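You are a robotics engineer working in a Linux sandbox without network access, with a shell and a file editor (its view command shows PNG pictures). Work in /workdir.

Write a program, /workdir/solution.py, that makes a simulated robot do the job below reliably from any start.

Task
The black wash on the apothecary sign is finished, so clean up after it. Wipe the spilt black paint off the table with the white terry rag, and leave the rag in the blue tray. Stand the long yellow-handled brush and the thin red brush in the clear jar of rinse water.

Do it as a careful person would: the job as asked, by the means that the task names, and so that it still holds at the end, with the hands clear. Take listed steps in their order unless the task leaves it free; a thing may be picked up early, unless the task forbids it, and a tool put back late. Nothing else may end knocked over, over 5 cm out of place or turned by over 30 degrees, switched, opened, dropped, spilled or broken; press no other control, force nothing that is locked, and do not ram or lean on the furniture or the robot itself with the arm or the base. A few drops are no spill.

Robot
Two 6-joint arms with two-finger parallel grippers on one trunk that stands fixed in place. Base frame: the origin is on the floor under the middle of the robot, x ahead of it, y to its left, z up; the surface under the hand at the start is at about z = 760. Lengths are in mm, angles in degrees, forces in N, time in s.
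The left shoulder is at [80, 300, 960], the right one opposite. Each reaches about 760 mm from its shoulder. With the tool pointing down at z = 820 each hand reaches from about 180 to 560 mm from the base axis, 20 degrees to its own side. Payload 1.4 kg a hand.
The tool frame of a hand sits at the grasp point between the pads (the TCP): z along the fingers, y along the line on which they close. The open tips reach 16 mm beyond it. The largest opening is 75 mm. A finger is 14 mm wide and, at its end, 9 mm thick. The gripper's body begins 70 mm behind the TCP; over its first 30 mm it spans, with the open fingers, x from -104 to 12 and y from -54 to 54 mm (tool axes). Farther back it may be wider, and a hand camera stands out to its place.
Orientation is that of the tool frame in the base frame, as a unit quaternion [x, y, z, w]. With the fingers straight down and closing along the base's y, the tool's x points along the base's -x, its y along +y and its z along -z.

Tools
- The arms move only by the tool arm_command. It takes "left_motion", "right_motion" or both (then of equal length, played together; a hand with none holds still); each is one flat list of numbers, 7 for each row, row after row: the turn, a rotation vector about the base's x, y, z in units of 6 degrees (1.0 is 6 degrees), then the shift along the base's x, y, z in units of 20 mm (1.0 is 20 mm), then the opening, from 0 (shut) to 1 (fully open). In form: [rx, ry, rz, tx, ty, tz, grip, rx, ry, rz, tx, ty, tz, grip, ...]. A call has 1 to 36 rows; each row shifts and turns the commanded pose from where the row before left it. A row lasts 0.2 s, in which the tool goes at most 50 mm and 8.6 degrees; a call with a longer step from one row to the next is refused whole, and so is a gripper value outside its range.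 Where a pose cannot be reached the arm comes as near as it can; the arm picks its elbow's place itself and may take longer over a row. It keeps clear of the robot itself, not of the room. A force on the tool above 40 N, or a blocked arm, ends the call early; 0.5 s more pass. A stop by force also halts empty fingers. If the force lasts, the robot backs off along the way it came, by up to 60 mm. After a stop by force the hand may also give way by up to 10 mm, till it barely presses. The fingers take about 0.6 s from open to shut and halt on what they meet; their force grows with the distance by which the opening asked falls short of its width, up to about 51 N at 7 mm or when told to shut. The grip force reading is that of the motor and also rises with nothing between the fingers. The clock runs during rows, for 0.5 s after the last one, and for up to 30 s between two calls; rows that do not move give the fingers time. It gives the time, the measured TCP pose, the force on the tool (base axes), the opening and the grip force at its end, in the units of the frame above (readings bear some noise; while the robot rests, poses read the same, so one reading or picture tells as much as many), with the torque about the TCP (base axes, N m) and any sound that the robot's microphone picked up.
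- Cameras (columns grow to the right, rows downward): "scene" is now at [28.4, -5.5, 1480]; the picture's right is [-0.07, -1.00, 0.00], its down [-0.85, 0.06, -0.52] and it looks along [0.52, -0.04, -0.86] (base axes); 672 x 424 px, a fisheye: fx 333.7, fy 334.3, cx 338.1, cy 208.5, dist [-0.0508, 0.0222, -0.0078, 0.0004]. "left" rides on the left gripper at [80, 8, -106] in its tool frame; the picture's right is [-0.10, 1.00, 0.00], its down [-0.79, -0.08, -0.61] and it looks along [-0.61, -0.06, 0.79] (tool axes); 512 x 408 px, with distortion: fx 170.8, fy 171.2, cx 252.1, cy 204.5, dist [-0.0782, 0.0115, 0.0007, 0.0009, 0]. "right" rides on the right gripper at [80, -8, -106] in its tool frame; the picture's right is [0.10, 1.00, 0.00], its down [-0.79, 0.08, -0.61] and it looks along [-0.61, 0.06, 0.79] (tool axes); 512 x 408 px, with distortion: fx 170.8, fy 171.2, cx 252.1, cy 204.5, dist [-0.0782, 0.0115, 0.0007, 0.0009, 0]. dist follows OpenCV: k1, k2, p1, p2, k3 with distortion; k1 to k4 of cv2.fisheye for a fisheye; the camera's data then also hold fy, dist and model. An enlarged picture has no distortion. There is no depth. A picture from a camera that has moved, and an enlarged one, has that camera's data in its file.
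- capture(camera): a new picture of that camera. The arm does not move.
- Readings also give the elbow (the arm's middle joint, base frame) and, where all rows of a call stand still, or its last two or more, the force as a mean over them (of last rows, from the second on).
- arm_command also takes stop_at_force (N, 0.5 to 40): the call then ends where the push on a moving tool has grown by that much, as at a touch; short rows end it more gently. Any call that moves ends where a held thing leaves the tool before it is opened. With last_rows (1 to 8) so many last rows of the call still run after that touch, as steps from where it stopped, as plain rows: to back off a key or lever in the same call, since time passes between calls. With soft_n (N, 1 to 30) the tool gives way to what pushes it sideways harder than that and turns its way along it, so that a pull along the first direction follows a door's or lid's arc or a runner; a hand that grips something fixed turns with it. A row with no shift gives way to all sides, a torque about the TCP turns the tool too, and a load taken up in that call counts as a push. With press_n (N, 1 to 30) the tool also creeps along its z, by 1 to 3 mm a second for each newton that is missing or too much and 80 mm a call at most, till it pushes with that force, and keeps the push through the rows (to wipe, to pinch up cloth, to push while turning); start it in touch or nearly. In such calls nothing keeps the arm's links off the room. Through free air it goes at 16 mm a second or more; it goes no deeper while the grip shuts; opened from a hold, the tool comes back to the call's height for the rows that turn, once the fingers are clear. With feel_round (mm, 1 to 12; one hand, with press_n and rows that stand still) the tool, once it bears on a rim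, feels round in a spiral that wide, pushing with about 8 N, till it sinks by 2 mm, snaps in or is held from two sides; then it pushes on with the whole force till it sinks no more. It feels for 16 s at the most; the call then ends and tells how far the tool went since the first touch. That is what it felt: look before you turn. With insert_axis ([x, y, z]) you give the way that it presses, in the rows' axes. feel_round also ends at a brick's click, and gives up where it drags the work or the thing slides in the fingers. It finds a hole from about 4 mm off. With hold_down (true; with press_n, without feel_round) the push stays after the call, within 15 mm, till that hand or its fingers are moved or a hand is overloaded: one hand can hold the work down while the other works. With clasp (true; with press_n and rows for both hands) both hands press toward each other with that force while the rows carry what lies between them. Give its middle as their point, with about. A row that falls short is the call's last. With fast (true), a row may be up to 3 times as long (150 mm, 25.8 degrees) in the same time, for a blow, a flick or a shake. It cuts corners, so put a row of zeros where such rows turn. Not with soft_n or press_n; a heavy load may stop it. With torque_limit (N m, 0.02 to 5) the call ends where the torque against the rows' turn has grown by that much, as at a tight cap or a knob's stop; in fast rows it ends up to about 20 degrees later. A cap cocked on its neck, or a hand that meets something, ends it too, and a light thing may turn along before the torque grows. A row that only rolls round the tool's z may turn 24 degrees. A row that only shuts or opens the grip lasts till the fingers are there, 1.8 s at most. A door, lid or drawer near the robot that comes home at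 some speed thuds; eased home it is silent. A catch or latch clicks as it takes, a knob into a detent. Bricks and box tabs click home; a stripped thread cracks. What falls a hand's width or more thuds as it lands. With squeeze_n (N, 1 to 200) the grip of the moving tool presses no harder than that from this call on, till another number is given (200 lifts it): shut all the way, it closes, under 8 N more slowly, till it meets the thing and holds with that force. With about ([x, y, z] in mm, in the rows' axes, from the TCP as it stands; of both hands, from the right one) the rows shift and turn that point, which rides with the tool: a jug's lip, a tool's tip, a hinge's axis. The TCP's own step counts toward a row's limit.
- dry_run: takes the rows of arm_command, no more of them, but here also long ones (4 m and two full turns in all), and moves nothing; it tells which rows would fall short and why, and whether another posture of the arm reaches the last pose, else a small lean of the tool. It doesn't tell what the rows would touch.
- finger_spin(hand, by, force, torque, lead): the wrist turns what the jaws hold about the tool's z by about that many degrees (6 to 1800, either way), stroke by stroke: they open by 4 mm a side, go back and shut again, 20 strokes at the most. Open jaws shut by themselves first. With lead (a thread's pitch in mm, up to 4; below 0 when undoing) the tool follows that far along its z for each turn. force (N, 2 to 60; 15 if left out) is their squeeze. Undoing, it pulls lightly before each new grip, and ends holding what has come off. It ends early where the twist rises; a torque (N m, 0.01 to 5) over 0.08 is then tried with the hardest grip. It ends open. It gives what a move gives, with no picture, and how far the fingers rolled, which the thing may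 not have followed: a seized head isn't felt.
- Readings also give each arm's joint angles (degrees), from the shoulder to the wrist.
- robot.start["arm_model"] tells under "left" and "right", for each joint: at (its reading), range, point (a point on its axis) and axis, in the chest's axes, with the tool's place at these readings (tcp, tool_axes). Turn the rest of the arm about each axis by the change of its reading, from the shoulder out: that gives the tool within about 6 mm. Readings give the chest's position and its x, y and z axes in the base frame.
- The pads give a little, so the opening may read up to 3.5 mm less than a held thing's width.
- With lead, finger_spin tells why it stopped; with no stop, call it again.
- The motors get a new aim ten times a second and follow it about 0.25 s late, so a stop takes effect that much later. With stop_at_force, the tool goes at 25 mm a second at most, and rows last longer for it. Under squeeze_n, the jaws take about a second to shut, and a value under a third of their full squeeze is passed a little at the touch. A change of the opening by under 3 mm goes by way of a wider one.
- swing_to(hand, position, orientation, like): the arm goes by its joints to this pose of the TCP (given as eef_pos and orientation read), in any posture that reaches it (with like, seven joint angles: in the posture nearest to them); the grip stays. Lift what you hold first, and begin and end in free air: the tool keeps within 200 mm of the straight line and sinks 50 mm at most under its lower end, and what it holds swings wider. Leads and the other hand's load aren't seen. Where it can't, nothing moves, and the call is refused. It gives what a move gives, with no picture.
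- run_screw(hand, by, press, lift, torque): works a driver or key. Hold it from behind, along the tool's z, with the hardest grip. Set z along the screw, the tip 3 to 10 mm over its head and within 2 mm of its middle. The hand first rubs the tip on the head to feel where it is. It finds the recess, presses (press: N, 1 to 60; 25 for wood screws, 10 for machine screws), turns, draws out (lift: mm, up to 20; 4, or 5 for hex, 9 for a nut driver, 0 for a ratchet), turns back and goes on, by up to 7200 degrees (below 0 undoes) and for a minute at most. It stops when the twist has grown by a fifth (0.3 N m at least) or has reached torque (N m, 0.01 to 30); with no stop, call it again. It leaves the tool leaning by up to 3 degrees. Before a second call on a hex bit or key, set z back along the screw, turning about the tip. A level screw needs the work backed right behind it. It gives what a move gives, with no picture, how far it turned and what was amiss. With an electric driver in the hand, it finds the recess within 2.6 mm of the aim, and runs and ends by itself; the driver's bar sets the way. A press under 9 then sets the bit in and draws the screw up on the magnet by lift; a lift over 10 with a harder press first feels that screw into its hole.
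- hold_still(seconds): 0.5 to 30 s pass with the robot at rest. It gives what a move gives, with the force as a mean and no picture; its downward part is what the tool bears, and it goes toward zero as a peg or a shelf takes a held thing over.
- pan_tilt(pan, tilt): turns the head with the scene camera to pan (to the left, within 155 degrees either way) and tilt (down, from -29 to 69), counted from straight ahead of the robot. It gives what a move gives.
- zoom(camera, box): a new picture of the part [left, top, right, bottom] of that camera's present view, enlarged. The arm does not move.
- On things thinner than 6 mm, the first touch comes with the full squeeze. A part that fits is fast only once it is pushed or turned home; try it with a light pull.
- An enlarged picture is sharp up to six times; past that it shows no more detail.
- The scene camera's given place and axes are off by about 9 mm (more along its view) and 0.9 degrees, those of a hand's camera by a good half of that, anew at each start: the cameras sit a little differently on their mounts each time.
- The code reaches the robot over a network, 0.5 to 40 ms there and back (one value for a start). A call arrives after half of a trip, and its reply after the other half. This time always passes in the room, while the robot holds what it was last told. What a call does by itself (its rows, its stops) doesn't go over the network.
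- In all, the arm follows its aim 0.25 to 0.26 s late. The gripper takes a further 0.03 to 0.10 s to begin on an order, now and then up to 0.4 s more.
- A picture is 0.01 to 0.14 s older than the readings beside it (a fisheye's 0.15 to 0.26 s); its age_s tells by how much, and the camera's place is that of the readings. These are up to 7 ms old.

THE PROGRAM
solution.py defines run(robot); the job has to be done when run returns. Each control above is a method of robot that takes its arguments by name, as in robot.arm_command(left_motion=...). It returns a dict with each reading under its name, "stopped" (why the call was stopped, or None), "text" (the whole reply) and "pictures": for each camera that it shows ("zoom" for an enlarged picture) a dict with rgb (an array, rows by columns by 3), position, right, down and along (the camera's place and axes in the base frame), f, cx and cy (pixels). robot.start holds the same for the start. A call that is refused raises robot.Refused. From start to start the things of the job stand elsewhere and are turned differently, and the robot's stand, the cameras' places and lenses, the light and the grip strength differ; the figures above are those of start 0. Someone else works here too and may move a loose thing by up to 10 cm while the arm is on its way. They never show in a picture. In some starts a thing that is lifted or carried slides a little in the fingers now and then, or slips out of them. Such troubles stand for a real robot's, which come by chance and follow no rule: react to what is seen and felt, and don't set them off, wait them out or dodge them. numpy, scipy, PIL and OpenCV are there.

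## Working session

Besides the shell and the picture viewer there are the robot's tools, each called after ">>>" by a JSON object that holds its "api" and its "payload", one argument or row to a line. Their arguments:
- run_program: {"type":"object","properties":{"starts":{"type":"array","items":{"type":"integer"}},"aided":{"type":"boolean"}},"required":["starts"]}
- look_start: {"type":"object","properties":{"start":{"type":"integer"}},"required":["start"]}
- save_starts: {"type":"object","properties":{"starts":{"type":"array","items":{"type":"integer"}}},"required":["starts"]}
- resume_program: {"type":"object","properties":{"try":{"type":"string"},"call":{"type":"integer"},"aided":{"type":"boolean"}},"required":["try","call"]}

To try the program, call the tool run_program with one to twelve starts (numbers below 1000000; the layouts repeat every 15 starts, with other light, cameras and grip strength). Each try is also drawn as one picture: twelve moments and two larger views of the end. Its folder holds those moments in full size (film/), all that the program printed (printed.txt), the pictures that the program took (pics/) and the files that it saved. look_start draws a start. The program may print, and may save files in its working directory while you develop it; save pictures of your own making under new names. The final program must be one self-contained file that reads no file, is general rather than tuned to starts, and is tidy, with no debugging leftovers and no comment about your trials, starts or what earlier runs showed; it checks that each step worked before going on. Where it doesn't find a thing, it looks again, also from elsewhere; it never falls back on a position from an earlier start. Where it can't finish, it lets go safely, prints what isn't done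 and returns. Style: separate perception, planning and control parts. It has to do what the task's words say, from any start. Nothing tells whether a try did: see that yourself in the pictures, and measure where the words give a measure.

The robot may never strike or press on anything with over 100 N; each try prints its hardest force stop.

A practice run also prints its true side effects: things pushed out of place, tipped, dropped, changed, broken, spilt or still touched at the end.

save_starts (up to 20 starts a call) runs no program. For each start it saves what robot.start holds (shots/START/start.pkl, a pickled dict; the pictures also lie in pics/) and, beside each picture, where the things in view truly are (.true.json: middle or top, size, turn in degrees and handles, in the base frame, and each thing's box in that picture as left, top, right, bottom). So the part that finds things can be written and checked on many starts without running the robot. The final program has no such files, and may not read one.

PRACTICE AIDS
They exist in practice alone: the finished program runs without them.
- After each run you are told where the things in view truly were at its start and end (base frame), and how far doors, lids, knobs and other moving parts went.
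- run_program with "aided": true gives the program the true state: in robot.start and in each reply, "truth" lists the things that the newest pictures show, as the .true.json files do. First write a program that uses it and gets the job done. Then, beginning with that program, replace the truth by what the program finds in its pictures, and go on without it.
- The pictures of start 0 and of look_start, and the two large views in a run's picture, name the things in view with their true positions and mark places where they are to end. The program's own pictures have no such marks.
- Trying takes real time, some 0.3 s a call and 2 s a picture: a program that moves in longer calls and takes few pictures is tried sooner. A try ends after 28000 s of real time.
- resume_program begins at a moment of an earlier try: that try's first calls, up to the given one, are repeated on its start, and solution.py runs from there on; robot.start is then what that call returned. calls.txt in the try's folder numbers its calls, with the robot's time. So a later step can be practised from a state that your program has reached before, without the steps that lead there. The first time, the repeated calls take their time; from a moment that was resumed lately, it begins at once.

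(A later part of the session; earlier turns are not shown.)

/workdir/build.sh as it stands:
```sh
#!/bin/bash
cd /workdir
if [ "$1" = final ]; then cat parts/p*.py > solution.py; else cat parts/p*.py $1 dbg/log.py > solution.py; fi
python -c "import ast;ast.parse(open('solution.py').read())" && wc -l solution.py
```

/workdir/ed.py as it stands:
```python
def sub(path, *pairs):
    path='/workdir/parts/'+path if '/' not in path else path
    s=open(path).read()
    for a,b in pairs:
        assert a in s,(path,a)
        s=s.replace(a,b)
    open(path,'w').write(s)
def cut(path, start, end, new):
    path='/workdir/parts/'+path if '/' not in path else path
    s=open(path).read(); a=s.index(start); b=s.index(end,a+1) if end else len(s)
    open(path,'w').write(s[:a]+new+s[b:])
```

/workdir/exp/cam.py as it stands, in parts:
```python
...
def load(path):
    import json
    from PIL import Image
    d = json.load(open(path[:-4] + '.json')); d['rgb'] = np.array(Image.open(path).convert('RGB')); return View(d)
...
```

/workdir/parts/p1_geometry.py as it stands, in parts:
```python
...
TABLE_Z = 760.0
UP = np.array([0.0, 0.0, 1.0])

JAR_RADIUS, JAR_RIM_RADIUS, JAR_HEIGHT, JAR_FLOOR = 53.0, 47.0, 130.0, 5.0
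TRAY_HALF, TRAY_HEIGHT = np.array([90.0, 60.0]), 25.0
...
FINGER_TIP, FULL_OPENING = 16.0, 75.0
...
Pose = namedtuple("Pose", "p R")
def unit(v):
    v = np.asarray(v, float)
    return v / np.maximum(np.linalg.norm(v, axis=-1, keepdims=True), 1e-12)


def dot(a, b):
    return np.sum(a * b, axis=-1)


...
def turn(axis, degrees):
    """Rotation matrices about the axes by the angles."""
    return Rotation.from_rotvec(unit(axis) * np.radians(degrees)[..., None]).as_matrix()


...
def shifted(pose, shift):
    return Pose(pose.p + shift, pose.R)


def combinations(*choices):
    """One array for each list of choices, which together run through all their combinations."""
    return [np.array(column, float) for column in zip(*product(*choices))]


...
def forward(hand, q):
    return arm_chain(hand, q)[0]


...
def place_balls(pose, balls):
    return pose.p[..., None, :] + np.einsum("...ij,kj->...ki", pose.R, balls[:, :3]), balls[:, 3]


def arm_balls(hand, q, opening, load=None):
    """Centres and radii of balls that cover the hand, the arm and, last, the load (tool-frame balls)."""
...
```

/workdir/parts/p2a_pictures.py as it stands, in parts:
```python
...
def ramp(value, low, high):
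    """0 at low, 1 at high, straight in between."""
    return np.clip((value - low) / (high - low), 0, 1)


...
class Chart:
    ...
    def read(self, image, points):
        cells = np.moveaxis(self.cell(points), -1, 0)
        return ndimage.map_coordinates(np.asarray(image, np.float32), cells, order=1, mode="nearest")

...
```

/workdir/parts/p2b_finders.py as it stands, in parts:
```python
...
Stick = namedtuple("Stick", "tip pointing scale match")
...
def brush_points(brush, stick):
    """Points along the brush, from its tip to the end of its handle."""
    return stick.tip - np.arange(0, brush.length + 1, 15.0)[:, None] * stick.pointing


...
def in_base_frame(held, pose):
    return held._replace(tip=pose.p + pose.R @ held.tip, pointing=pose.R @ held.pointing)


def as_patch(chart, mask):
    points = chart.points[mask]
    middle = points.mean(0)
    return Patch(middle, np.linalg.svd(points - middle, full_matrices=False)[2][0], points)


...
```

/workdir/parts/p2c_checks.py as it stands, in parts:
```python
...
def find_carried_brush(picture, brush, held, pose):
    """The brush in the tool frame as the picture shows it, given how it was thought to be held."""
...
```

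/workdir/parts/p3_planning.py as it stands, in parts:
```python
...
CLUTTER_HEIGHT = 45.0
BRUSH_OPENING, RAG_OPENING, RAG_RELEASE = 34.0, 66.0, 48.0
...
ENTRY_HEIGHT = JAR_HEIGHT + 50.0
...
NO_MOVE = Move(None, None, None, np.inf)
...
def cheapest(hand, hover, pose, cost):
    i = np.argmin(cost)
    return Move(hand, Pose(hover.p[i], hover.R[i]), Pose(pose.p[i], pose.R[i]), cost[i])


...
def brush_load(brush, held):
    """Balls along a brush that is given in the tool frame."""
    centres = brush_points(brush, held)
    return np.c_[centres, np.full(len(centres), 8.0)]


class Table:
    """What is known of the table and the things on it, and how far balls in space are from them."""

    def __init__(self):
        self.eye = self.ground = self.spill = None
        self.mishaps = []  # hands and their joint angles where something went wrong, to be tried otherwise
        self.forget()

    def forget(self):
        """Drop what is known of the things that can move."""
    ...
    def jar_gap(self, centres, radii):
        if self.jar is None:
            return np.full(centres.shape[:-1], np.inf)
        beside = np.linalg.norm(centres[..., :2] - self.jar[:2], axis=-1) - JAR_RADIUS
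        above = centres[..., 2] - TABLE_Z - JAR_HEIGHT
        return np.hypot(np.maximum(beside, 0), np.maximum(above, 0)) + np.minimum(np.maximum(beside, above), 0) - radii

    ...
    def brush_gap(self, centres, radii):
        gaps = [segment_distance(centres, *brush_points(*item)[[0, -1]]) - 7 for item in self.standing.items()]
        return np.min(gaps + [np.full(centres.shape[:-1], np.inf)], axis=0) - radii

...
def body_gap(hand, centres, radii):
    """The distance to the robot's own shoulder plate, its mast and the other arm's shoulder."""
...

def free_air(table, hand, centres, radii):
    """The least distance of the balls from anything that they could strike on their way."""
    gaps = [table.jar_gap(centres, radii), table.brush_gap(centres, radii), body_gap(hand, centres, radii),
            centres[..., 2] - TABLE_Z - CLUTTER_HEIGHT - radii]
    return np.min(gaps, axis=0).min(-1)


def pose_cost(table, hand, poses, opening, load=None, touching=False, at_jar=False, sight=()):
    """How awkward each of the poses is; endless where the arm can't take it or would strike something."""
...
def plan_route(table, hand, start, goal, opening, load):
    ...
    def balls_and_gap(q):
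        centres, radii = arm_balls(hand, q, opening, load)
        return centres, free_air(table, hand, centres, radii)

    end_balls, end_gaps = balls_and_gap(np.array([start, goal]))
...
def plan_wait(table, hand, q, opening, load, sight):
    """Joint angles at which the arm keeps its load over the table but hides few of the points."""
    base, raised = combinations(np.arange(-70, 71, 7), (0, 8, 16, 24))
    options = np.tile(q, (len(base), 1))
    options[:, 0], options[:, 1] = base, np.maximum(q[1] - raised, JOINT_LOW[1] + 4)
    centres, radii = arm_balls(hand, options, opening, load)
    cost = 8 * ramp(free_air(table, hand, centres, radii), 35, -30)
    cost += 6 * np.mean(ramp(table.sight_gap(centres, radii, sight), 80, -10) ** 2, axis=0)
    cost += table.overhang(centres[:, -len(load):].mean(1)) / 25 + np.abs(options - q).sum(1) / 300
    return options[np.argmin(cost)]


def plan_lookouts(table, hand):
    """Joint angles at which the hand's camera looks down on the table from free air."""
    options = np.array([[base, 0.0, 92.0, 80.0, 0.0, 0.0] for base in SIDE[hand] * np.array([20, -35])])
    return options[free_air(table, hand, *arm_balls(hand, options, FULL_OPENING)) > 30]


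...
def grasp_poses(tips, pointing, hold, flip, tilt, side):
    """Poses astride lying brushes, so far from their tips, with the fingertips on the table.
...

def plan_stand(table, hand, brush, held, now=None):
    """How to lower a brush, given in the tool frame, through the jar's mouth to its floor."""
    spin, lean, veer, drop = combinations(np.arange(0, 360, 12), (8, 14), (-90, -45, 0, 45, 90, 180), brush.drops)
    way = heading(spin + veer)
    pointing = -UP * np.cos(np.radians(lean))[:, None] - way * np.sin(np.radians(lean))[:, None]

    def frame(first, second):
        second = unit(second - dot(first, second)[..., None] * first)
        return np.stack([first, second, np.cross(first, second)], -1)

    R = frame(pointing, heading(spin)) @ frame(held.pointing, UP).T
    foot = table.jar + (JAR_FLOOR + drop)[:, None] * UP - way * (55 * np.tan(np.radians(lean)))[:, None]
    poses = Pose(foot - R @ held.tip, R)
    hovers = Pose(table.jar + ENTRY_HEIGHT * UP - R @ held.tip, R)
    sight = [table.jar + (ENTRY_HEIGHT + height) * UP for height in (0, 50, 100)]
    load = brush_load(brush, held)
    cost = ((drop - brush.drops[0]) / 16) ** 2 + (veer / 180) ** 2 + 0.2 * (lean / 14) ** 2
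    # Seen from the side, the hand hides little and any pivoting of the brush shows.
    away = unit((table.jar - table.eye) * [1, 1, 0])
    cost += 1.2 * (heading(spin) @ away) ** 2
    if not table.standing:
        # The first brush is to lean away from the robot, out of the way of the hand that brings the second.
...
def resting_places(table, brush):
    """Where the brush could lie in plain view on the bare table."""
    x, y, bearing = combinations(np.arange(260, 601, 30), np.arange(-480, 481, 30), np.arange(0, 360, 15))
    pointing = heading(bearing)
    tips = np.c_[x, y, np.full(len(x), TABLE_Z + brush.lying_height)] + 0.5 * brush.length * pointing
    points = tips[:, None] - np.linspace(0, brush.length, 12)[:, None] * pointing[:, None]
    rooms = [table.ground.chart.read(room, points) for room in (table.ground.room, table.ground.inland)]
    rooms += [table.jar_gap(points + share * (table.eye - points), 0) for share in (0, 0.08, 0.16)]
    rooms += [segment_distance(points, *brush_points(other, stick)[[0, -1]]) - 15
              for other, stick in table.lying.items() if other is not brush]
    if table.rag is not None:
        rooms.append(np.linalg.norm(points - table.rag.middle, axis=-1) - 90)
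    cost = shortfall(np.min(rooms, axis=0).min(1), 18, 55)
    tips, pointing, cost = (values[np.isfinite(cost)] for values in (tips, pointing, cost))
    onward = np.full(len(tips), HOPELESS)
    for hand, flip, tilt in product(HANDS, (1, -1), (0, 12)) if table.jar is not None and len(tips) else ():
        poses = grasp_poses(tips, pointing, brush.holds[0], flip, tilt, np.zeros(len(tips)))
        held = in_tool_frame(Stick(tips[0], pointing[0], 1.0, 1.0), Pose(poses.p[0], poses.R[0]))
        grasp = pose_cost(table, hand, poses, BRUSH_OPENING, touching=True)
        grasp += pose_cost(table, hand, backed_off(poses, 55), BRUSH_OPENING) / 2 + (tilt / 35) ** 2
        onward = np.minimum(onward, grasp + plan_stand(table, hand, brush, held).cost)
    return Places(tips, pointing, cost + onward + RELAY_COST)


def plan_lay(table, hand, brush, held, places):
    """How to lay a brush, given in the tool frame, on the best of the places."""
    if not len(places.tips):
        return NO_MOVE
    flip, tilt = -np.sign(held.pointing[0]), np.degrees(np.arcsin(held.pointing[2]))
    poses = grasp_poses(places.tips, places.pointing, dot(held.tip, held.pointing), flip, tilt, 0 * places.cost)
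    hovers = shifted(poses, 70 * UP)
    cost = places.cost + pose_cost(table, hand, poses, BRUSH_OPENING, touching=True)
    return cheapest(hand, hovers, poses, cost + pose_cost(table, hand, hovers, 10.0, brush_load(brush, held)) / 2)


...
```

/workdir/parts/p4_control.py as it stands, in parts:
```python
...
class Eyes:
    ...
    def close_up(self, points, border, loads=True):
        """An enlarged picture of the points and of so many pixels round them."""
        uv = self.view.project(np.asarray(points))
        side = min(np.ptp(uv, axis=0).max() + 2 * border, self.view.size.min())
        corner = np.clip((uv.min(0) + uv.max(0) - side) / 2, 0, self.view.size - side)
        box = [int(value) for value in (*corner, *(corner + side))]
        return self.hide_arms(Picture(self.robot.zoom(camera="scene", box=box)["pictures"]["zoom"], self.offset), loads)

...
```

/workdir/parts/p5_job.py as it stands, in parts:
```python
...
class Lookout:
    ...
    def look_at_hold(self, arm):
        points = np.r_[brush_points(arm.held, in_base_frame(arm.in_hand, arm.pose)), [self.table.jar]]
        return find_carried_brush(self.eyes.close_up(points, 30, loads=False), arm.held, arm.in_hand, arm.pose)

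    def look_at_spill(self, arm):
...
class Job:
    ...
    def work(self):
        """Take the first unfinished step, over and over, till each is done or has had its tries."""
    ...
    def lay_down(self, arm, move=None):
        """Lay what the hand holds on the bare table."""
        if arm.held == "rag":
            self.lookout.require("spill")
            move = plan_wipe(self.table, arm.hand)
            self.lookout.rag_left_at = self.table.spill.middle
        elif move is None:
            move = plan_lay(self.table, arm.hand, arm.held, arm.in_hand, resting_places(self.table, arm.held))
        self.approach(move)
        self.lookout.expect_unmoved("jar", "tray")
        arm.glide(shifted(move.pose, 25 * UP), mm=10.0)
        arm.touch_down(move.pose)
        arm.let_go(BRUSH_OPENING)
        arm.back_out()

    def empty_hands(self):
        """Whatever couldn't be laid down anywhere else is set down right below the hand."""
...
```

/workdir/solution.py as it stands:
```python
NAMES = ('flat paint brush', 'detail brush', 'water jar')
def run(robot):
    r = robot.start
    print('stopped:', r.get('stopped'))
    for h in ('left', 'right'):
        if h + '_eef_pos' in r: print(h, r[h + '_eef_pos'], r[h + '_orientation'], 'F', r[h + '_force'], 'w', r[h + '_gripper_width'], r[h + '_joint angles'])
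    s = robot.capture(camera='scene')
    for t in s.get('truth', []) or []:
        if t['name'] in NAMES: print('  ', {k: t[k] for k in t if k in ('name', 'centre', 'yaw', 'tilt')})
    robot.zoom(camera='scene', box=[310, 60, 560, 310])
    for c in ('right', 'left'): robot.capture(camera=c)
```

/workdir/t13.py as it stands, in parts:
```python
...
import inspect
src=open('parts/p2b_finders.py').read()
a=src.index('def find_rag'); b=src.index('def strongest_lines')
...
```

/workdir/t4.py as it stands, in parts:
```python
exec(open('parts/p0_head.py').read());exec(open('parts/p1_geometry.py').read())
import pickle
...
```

```bash
cd /workdir && cat > /tmp/e.py <<'E'
exec(open('ed.py').read())
sub('p1_geometry.py',("""UP = np.array([0.0, 0.0, 1.0])
""","""UP = np.array([0.0, 0.0, 1.0])
CLOSING_LINE = np.array([0.0, 1.0, 0.0])
"""))
sub('p2b_finders.py',("""def as_patch(chart, mask):
""","""def pivoted(held, degrees):
    \"\"\"A brush, given in the tool frame, after it has swung between the fingers.\"\"\"
    R = turn(CLOSING_LINE, degrees)
    return held._replace(tip=R @ held.tip, pointing=R @ held.pointing)


def as_patch(chart, mask):
"""))
sub('p3_planning.py',("""class Table:
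""","""def swung(load):
    \"\"\"Balls that cover a load which may have swung either way between the fingers.\"\"\"
    turns = turn(CLOSING_LINE, np.array([-44, -22, 22, 44]))
    return np.concatenate([np.c_[load[::2, :3] @ R, load[::2, 3]] for R in turns])


class Table:
"""),
("""def free_air(table, hand, centres, radii):
    \"\"\"The least distance of the balls from anything that they could strike on their way.\"\"\"
    gaps = [table.jar_gap(centres, radii), table.brush_gap(centres, radii), body_gap(hand, centres, radii),
            centres[..., 2] - TABLE_Z - CLUTTER_HEIGHT - radii]
    return np.min(gaps, axis=0).min(-1)
""","""def free_air(table, hand, q, opening, load=None):
    \"\"\"The least distance of the arm and its load from anything that they could strike on their way.

    A load is to miss the jar even if it swings between the fingers, though by less.
    \"\"\"
    centres, radii = arm_balls(hand, q, opening, load)
    gaps = [table.jar_gap(centres, radii), table.brush_gap(centres, radii), body_gap(hand, centres, radii),
            centres[..., 2] - TABLE_Z - CLUTTER_HEIGHT - radii]
    if load is not None:
        gaps.append(table.jar_gap(*place_balls(forward(hand, q), swung(load))) + 20)
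    return np.concatenate(gaps, axis=-1).min(-1)
"""),
("""        centres, radii = arm_balls(hand, q, opening, load)
        return centres, free_air(table, hand, centres, radii)
""","""        return arm_balls(hand, q, opening, load)[0], free_air(table, hand, q, opening, load)
"""),
("ramp(free_air(table, hand, centres, radii), 35, -30)", "ramp(free_air(table, hand, options, opening, load), 35, -30)"),
("free_air(table, hand, *arm_balls(hand, options, FULL_OPENING))", "free_air(table, hand, options, FULL_OPENING)"),
("""def plan_stand(table, hand, brush, held, now=None):
    \"\"\"How to lower a brush, given in the tool frame, through the jar's mouth to its floor.\"\"\"
    spin, lean, veer, drop = combinations(np.arange(0, 360, 12), (8, 14), (-90, -45, 0, 45, 90, 180), brush.drops)
""","""def entry_points(table):
    \"\"\"Where a brush can go down into the jar: in its middle, or on either side of one that stands there.\"\"\"
    for stick in table.standing.values():
        across = unit(np.cross(UP, stick.pointing))
        middle = dot(stick.tip - table.jar, across) / 2
        return [table.jar + np.clip(middle + side, -18, 18) * across for side in (-16, 16)]
    return [table.jar]


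def plan_stand(table, hand, brush, held, now=None):
    \"\"\"How to lower a brush, given in the tool frame, through the jar's mouth to its floor.\"\"\"
    spin, lean, veer, drop, entry = combinations(np.arange(0, 360, 12), (8, 14), (-90, -45, 0, 45, 90, 180),
                                                 brush.drops, entry_points(table))
"""),
("""    foot = table.jar + (JAR_FLOOR + drop)[:, None]""","""    foot = entry + (JAR_FLOOR + drop)[:, None]"""),
("""    hovers = Pose(table.jar + ENTRY_HEIGHT * UP - R @ held.tip, R)""","""    hovers = Pose(entry + ENTRY_HEIGHT * UP - R @ held.tip, R)"""),
("""def plan_lay(table, hand, brush, held, places):
    \"\"\"How to lay a brush, given in the tool frame, on the best of the places.\"\"\"
    if not len(places.tips):
        return NO_MOVE
    flip, tilt = -np.sign(held.pointing[0]), np.degrees(np.arcsin(held.pointing[2]))
    poses = grasp_poses(places.tips, places.pointing, dot(held.tip, held.pointing), flip, tilt, 0 * places.cost)
    hovers = shifted(poses, 70 * UP)
    cost = places.cost + pose_cost(table, hand, poses, BRUSH_OPENING, touching=True)
    return cheapest(hand, hovers, poses, cost + pose_cost(table, hand, hovers, 10.0, brush_load(brush, held)) / 2)
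""","""def plan_lay(table, hand, brush, held, places, headroom=70.0):
    \"\"\"How to lay a brush, given in the tool frame, on the best of the places, coming down from the headroom.\"\"\"
    if not len(places.tips):
        return NO_MOVE
    flip, tilt = -np.sign(held.pointing[0]), np.degrees(np.arcsin(held.pointing[2]))
    poses = grasp_poses(places.tips, places.pointing, dot(held.tip, held.pointing), flip, tilt, 0 * places.cost)
    hovers = shifted(poses, headroom * UP)
    cost = places.cost + pose_cost(table, hand, poses, BRUSH_OPENING, touching=True)
    return cheapest(hand, hovers, poses, cost + pose_cost(table, hand, hovers, 10.0, brush_load(brush, held)) / 2)


def plan_put_down(table, hand, brush, held):
    \"\"\"How to lay down a brush that may hang askew: from high up, and with the hand no more tipped than it can be.

    The table then turns the brush level between the fingers.
    \"\"\"
    places = resting_places(table, brush)
    tilt = np.degrees(np.arcsin(held.pointing[2])) * np.sign(held.pointing[0])
    moves = [plan_lay(table, hand, brush, pivoted(held, share * tilt), places, 30 + 0.6 * brush.length)
             for share in (0, 0.5, 1)]
    return min(moves, key=lambda move: move.cost)
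"""))
sub('p5_job.py',("""        points = np.r_[brush_points(arm.held, in_base_frame(arm.in_hand, arm.pose)), [self.table.jar]]
        return find_carried_brush(self.eyes.close_up(points, 30, loads=False), arm.held, arm.in_hand, arm.pose)
""","""        \"\"\"How the hand holds its brush, which may have swung between the fingers; None if it isn't seen.\"\"\"
        for guess in (pivoted(arm.in_hand, degrees) for degrees in (0, -30, 30, -60, 60)):
            points = np.r_[brush_points(arm.held, in_base_frame(guess, arm.pose)), [self.table.jar]]
            if held := find_carried_brush(self.eyes.close_up(points, 30, loads=False), arm.held, guess, arm.pose):
                return held
        return None
"""),
("""plan_lay(self.table, arm.hand, arm.held, arm.in_hand, resting_places(self.table, arm.held))""","""plan_put_down(self.table, arm.hand, arm.held, arm.in_hand)"""))
E
python /tmp/e.py && ./build.sh final && python unused.py; grep -n "free_air" solution.py; python t53.py | awk '{print}' | cut -c1-70 | paste - -
python - <<'E'
exec(open('dev.py').read())
for p in ([.77,0,.64],[-.77,0,.64],[.98,0,-.2]):
    h=Stick(190*np.array(p),np.array(p),1,1); tilt=np.degrees(np.arcsin(h.pointing[2]))*np.sign(h.pointing[0]); print(p,pivoted(h,tilt).pointing*100)
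E
```

```text
1795 solution.py
local fit_jar score 496
local fit_jar score 498
def run 1790
880:def free_air(table, hand, q, opening, load=None):
924:        return arm_balls(hand, q, opening, load)[0], free_air(table, hand, q, opening, load)
961:    cost = 8 * ramp(free_air(table, hand, options, opening, load), 35, -30)
970:    return options[free_air(table, hand, options, FULL_OPENING) > 30]
024_start60   y r flip -1 3 [41 40 68 97 53 93] 0.4s	024_start60   r l flip -1 3 [40 43 55 62 48 72] 0.2s
024_start61   y r flip -1 3 [41 41 70 70 53 68] 0.3s	024_start61   r l flip -1 3 [42 47 53 68 47 70] 0.3s
024_start62   y r flip -1 3 [40 41 56 59 51 66] 0.3s	024_start62   r r flip -1 3 [42 45 60 92 49 71] 0.3s
024_start63   y l flip -1 3 [41 40 42 50 50 76] 0.3s	024_start63   r l flip -1 3 [40 38 45 61 49 68] 0.3s
024_start64   y r flip 1 3 [41 46 30 25 41 64] 0.6s	024_start64   r r flip -1 3 [42 45 64 98 49 67] 0.5s
024_start65   y r flip -1 2 [ 37  35  61 100  50  85] 0.0s	024_start65   r l flip -1 3 [41 42 51 68 47 69] 0.3s
024_start66   y r flip -1 3 [42 44 72 74 53 72] 0.3s	024_start66   r l flip -1 3 [42 43 46 52 47 71] 0.3s
024_start67   y r flip -1 2 [ 38  37  64 105  51  85] 0.0s	024_start67   y r flip -1 2 [39 36 56 90 50 77] 0.0s
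024_start67   r l flip -1 3 [42 47 61 91 47 70] 0.6s	024_start68   y r flip -1 3 [41 43 55 57 51 63] 0.4s
024_start68   r l flip -1 3 [42 47 60 88 47 70] 0.6s	024_start71   y r flip -1 3 [41 41 56 58 53 69] 0.3s
024_start71   r l flip -1 3 [42 46 59 76 47 71] 0.3s	024_start72   y r flip -1 3 [41 42 55 56 51 63] 0.3s
024_start72   r r flip -1 3 [42 45 59 90 49 72] 0.6s	024_start73   y r flip -1 3 [42 44 62 66 51 58] 0.3s
024_start73   r r flip -1 3 [42 44 59 90 49 69] 0.3s	026_start105  y r flip -1 3 [ 41  41  70 102  53  93] 0.3s
026_start105  r r flip -1 3 [42 45 61 93 49 70] 0.2s	026_start110  y r flip -1 2 [37 35 57 90 50 85] 0.0s
026_start110  r l flip -1 3 [41 42 51 72 47 71] 0.2s	026_start118  y r flip -1 3 [42 44 63 69 51 60] 0.3s
026_start118  r r flip -1 3 [ 41  44  65 100  49  66] 0.3s	026_start119  y r flip -1 3 [41 42 58 61 51 63] 0.3s
026_start119  r l flip -1 3 [42 50 68 91 44 64] 0.3s	
[0.77, 0, 0.64] [100.1   0.   -0.1]
[-0.77, 0, 0.64] [-100.1    0.    -0.1]
[0.98, 0, -0.2] [100.   0.   0.]
```

```bash
cd /workdir && cat > /tmp/e.py <<'E'
exec(open('ed.py').read())
sub('p3_planning.py',("""    moves = [plan_lay(table, hand, brush, pivoted(held, share * tilt), places, 30 + 0.6 * brush.length)
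             for share in (0, 0.5, 1)]
    return min(moves, key=lambda move: move.cost)
""","""    moves = {degrees: plan_lay(table, hand, brush, pivoted(held, degrees), places, 30 + 0.6 * brush.length)
             for degrees in (0, tilt / 2, tilt)}
    return moves[min(moves, key=lambda degrees: moves[degrees].cost + abs(degrees) / 10)]
"""))
E
python /tmp/e.py
cat > dbg/pivot.py <<'E'

BLIND = [5]
_fcb = find_carried_brush
def find_carried_brush(*a):
    BLIND[0] -= 1
    return None if BLIND[0] >= 0 else _fcb(*a)
def run(robot):
    job = Job(robot)
    job.wiped = True
    for a in job.arms.values(): a.way_out = None
    arm = job.arms['right']
    arm.held, arm.opening = YELLOW_BRUSH, 0.0
    arm.in_hand = Stick(np.array([190.7, 0, 49.3]), np.array([.978, 0, .208]), 1., 1.)
    job.lookout.lifted.append(YELLOW_BRUSH)
    job.stowings = 3
    job.work(); job.empty_hands()
    print([s.words for s in job.steps if not s.is_done()])
E
./build.sh dbg/pivot.py
```

```text
1891 solution.py
```

>>> {"api": "resume_program", "payload": {
  "try": "025_start118",
  "call": 92,
  "aided": true
}}

```text
start 118: the program crashed; ended at 153 s after 6 calls; force stops 0; side effects: brush is still touched; picture: runs/034_start118/film.png
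truly, at the start (base frame, mm): terry rag middle [657.0, 30.0, 769.0]; sorting tray top [323.0, -186.0, 762.0], turned 87.0 degrees; flat paint brush middle [588.0, -396.0, 767.0], turned 63.0 degrees; water jar middle [480.0, -310.0, 825.0], turned -90.0 degrees; detail brush middle [426.0, 15.0, 763.0], turned -157.0 degrees; sorting tray middle [323.0, -186.0, 772.0], turned 90.0 degrees; tube cap middle [548.0, 342.0, 784.0], turned 93.0 degrees; tube cap middle [553.0, 445.0, 784.0], turned 87.0 degrees; lamp black paint tube middle [631.0, 346.0, 773.0], turned 93.0 degrees; tube cap middle [543.0, 513.0, 784.0], turned 92.0 degrees; tube cap middle [627.0, -425.0, 784.0], turned 92.0 degrees; antique gold paint tube middle [636.0, 440.0, 773.0], turned 87.0 degrees; copper paint tube middle [626.0, 517.0, 773.0], turned 92.0 degrees; pearl grey paint tube middle [710.0, -423.0, 773.0], turned 92.0 degrees; tube cap middle [548.0, 600.0, 784.0], turned 90.0 degrees; apothecary sign middle [736.0, -211.0, 766.0], turned -90.0 degrees
truly, at the end (base frame, mm): terry rag middle [314.0, -217.0, 774.0]; sorting tray top [323.0, -186.0, 762.0], turned 87.0 degrees; flat paint brush middle [538.0, -304.0, 1083.0], turned 55.0 degrees; water jar middle [480.0, -310.0, 825.0], turned -90.0 degrees; detail brush middle [426.0, 15.0, 763.0], turned -157.0 degrees; tube cap middle [627.0, -425.0, 784.0], turned 92.0 degrees; pearl grey paint tube middle [710.0, -423.0, 773.0], turned 92.0 degrees; apothecary sign middle [738.0, -210.0, 766.0], turned -89.0 degrees; sorting tray middle [323.0, -186.0, 772.0], turned 90.0 degrees; felt sheet middle [762.0, -217.0, 761.0]
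Traceback (most recent call last):
  File "solution.py", line 1889, in run
    try: _run(spy)
         ~~~~^^^^^
  File "solution.py", line 1811, in run
    job.work(); job.empty_hands()
    ~~~~~~~~^^
  File "solution.py", line 1880, in g
    try: return f(s, *a, **k)
                ~^^^^^^^^^^^^
  File "solution.py", line 1592, in work
    self.lookout.survey()
    ~~~~~~~~~~~~~~~~~~~^^
  File "solution.py", line 1880, in g
    try: return f(s, *a, **k)
                ~^^^^^^^^^^^^
  File "solution.py", line 1478, in survey
    self.clear_view()
    ~~~~~~~~~~~~~~~^^
  File "solution.py", line 1433, in clear_view
    self.step_aside(arm, [on_table(WORK_MIDDLE) if p is None else p for p in places], 80)
    ~~~~~~~~~~~~~~~^^^^^^^^^^^^^^^^^^^^^^^^^^^^^^^^^^^^^^^^^^^^^^^^^^^^^^^^^^^^^^^^^^^^^^
  File "solution.py", line 1880, in g
    try: return f(s, *a, **k)
                ~^^^^^^^^^^^^
  File "solution.py", line 1426, in step_aside
    arm.travel(self.table, plan_wait(self.table, arm.hand, arm.joints, arm.width, arm.load, sight))
                           ~~~~~~~~~^^^^^^^^^^^^^^^^^^^^^^^^^^^^^^^^^^^^^^^^^^^^^^^^^^^^^^^^^^^^^^
  File "solution.py", line 1859, in g
    try: r = f(*a, **k)
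             ~^^^^^^^^^
  File "solution.py", line 962, in plan_wait
    cost += 6 * np.mean(ramp(table.sight_gap(centres, radii, sight), 80, -10) ** 2, axis=0)
                             ~~~~~~~~~~~~~~~^^^^^^^^^^^^^^^^^^^^^^^
  File "solution.py", line 867, in sight_gap
    return np.array([(segment_distance(centres, self.eye, point) - radii).min(-1) for point in points])
                      ~~~~~~~~~~~~~~~~^^^^^^^^^^^^^^^^^^^^^^^^^^
  File "solution.py", line 88, in segment_distance
    along = np.clip(dot(points - a, b - a) / max(dot(b - a, b - a), 1e-9), 0, 1)
                        ~~~~~~~^~~
TypeError: unsupported operand type(s) for -: 'float' and 'NoneType'
```

```bash
cd /workdir && sed -i 's/    job.stowings = 3/    job.stowings = 3; job.table.eye = job.lookout.eyes.overview().eye; job.table.overhang = lambda p: Table.overhang(job.table, p) if job.table.ground else np.zeros(p.shape[:-1])/' dbg/pivot.py && ./build.sh dbg/pivot.py
```

```text
1891 solution.py
```

>>> {"api": "resume_program", "payload": {
  "try": "025_start118",
  "call": 92,
  "aided": true
}}

```text
start 118: the program ran to its end; ended at 289 s after 129 calls; force stops 0; side effects: none; picture: runs/035_start118/film.png
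truly, at the start (base frame, mm): terry rag middle [657.0, 30.0, 769.0]; sorting tray top [323.0, -186.0, 762.0], turned 87.0 degrees; flat paint brush middle [588.0, -396.0, 767.0], turned 63.0 degrees; water jar middle [480.0, -310.0, 825.0], turned -90.0 degrees; detail brush middle [426.0, 15.0, 763.0], turned -157.0 degrees; sorting tray middle [323.0, -186.0, 772.0], turned 90.0 degrees; tube cap middle [548.0, 342.0, 784.0], turned 93.0 degrees; tube cap middle [553.0, 445.0, 784.0], turned 87.0 degrees; lamp black paint tube middle [631.0, 346.0, 773.0], turned 93.0 degrees; tube cap middle [543.0, 513.0, 784.0], turned 92.0 degrees; tube cap middle [627.0, -425.0, 784.0], turned 92.0 degrees; antique gold paint tube middle [636.0, 440.0, 773.0], turned 87.0 degrees; copper paint tube middle [626.0, 517.0, 773.0], turned 92.0 degrees; pearl grey paint tube middle [710.0, -423.0, 773.0], turned 92.0 degrees; tube cap middle [548.0, 600.0, 784.0], turned 90.0 degrees; apothecary sign middle [736.0, -211.0, 766.0], turned -90.0 degrees
truly, at the end (base frame, mm): terry rag middle [314.0, -217.0, 774.0]; sorting tray top [323.0, -186.0, 762.0], turned 86.0 degrees; flat paint brush middle [527.0, -312.0, 905.0], turned -179.0 degrees; water jar middle [481.0, -311.0, 825.0], turned -90.0 degrees; detail brush middle [511.0, -328.0, 851.0], turned -141.0 degrees
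Looking again: the yellow brush isn't seen in the hand
Looking again: the red brush slipped out of the left hand
[]
clock 288.4 calls 129
```

```bash
cd /workdir && grep -E '^==|^!!|travel|lower|let_go|truth (flat|water)|put_down|find_carried' runs/035_start118/log.txt | sed -E 's/ F \[.*//; s/Stick\(tip [^>]*->/->/; s/ +/ /g; s/lag.*//; s/.foot_top_z.//' | sed -n 1,62p | cut -c1-130
```

```text
 truth flat paint brush {'centre': [539.0, -304.0, 1083.0], 'yaw': 54.0, 'tilt': 115, : [931.0, 1235.0]}
 truth water jar {'centre': [480.0, -310.0, 825.0], 'yaw': -90.0, 'tilt': 0, : [760.0, 890.0]}
== work
== recover
== locate_jar [., .]
== look_into_jar . [yellow brush, red brush]
== survey
== step_aside right [[ 501. -323. 760.], [470. 20. 760.]] 80
 truth flat paint brush {'centre': [535.0, -369.0, 1085.0], 'yaw': 46.0, 'tilt': 115, : [934.0, 1237.0]}
 #8 t=154 right travel at [ 503.9 -393.8 1133.3] tipz 1128.4 
== locate_jar [., .]
== look_into_jar . [yellow brush, red brush]
== put_in_jar yellow brush
== stand_brush right
== hold_over_jar right
 truth flat paint brush {'centre': [547.0, -308.0, 1093.0], 'yaw': 51.0, 'tilt': 116, : [942.0, 1243.0]}
 #13 t=156 right travel at [ 518.8 -332.6 1139.6] tipz 1134.9 
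== look_at_hold right
 find_carried_brush yellow brush -> None
 find_carried_brush yellow brush -> None
 find_carried_brush yellow brush -> None
 find_carried_brush yellow brush -> None
 find_carried_brush yellow brush -> None
!! setback in hold_over_jar the yellow brush isn't seen in the hand
!! setback in stand_brush the yellow brush isn't seen in the hand
!! setback in put_in_jar the yellow brush isn't seen in the hand
== recover
== locate_jar [., .]
== look_into_jar . [yellow brush, red brush]
== survey
== step_aside right [[ 501. -323. 760.], [470. 20. 760.]] 80
 truth flat paint brush {'centre': [547.0, -313.0, 1093.0], 'yaw': 50.0, 'tilt': 116, : [943.0, 1244.0]}
 #24 t=158 right travel at [ 518.5 -339.8 1140.7] tipz 1136.0 
== locate_jar [., .]
== look_into_jar . [yellow brush, red brush]
== lay_down right
 plan_put_down yellow brush -> Move(right cost 4.11 p [ 363.2 -419.1 775.7] q [-35.2 30.3 120.6 30.2 12. 84.7])
 truth flat paint brush {'centre': [374.0, -378.0, 972.0], 'yaw': 64.0, 'tilt': 36, : [875.0, 1069.0]}
 #29 t=166 right travel at [ 359.7 -417.3 1010. ] tipz 994.3 
 truth flat paint brush {'centre': [381.0, -376.0, 788.0], 'yaw': 62.0, 'tilt': 18, : [755.0, 820.0]}
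 truth flat paint brush {'centre': [381.0, -374.0, 782.0], 'yaw': 62.0, 'tilt': 16, : [755.0, 809.0]}
 truth flat paint brush {'centre': [381.0, -374.0, 776.0], 'yaw': 62.0, 'tilt': 15, : [755.0, 797.0]}
 truth flat paint brush {'centre': [381.0, -373.0, 771.0], 'yaw': 61.0, 'tilt': 14, : [756.0, 786.0]}
 truth flat paint brush {'centre': [381.0, -373.0, 767.0], 'yaw': 61.0, 'tilt': 13, : [757.0, 777.0]}
 truth flat paint brush {'centre': [381.0, -373.0, 765.0], 'yaw': 61.0, 'tilt': 13, : [757.0, 773.0]}
 truth flat paint brush {'centre': [382.0, -373.0, 765.0], 'yaw': 61.0, 'tilt': 13, : [756.0, 774.0]}
 #37 t=175 right lower at [ 362.3 -416.6 779.9] tipz 764.3 
 truth flat paint brush {'centre': [382.0, -373.0, 765.0], 'yaw': 61.0, 'tilt': 13, : [756.0, 775.0]}
 truth flat paint brush {'centre': [383.0, -373.0, 765.0], 'yaw': 61.0, 'tilt': 0, : [759.0, 771.0]}
 #39 t=178 right let_go at [ 361.6 -417.4 779.4] tipz 763.8 
== survey
 #41 t=186 right travel at [ 84.7 -603.1 947.9] tipz 932.1 
== locate_jar [., .]
== look_into_jar . [yellow brush, red brush]
== put_in_jar yellow brush
== take_brush yellow brush Move(right cost 0.65 p [ 385.2 -414.4 775.6] q [-32.5 30.6 120.3 26. 12.2 86.2])
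 #46 t=191 right travel at [ 377.7 -424.3 835.3] tipz 819.7 
== calibrate [ 385.8 -414.7 767. ] [-12.7 -0.2 0. ]
 #53 t=195 right lower at [ 373.4 -415.4 780.1] tipz 764.5 
 truth flat paint brush {'centre': [387.0, -375.0, 765.0], 'yaw': 62.0, 'tilt': 0, : [759.0, 771.0]}
 truth water jar {'centre': [481.0, -311.0, 825.0], 'yaw': -90.0, 'tilt': 0, : [760.0, 890.0]}
 truth flat paint brush {'centre': [377.0, -379.0, 832.0], 'yaw': 62.0, 'tilt': 0, : [826.0, 837.0]}
```

```bash
cd /workdir && cat > /tmp/e.py <<'E'
exec(open('ed.py').read())
sub('p3_planning.py',("""    rooms += [table.jar_gap(points + share * (table.eye - points), 0) for share in (0, 0.08, 0.16)]
""","""    rooms.append(table.jar_gap(points, 30))
    rooms += [table.jar_gap(points + share * (table.eye - points), 0) for share in (0.08, 0.16)]
"""))
E
python /tmp/e.py; sed -i 's/BLIND = \[5\]/BLIND = [0]/' dbg/pivot.py && ./build.sh dbg/pivot.py
```

```text
1892 solution.py
```

>>> {"api": "resume_program", "payload": {
  "try": "025_start118",
  "call": 92,
  "aided": true
}}

```text
start 118: the program ran to its end; ended at 220 s after 66 calls; force stops 0; side effects: none; picture: runs/036_start118/film.png
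truly, at the start (base frame, mm): terry rag middle [657.0, 30.0, 769.0]; sorting tray top [323.0, -186.0, 762.0], turned 87.0 degrees; flat paint brush middle [588.0, -396.0, 767.0], turned 63.0 degrees; water jar middle [480.0, -310.0, 825.0], turned -90.0 degrees; detail brush middle [426.0, 15.0, 763.0], turned -157.0 degrees; sorting tray middle [323.0, -186.0, 772.0], turned 90.0 degrees; tube cap middle [548.0, 342.0, 784.0], turned 93.0 degrees; tube cap middle [553.0, 445.0, 784.0], turned 87.0 degrees; lamp black paint tube middle [631.0, 346.0, 773.0], turned 93.0 degrees; tube cap middle [543.0, 513.0, 784.0], turned 92.0 degrees; tube cap middle [627.0, -425.0, 784.0], turned 92.0 degrees; antique gold paint tube middle [636.0, 440.0, 773.0], turned 87.0 degrees; copper paint tube middle [626.0, 517.0, 773.0], turned 92.0 degrees; pearl grey paint tube middle [710.0, -423.0, 773.0], turned 92.0 degrees; tube cap middle [548.0, 600.0, 784.0], turned 90.0 degrees; apothecary sign middle [736.0, -211.0, 766.0], turned -90.0 degrees
truly, at the end (base frame, mm): terry rag middle [314.0, -217.0, 774.0]; sorting tray top [323.0, -186.0, 762.0], turned 87.0 degrees; flat paint brush middle [442.0, -336.0, 905.0], turned 36.0 degrees; water jar middle [480.0, -310.0, 825.0], turned -90.0 degrees; detail brush middle [489.0, -303.0, 841.0], turned -92.0 degrees
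[]
clock 219.5 calls 66
```

```bash
cd /workdir && ./build.sh
```

```text
1875 solution.py
```

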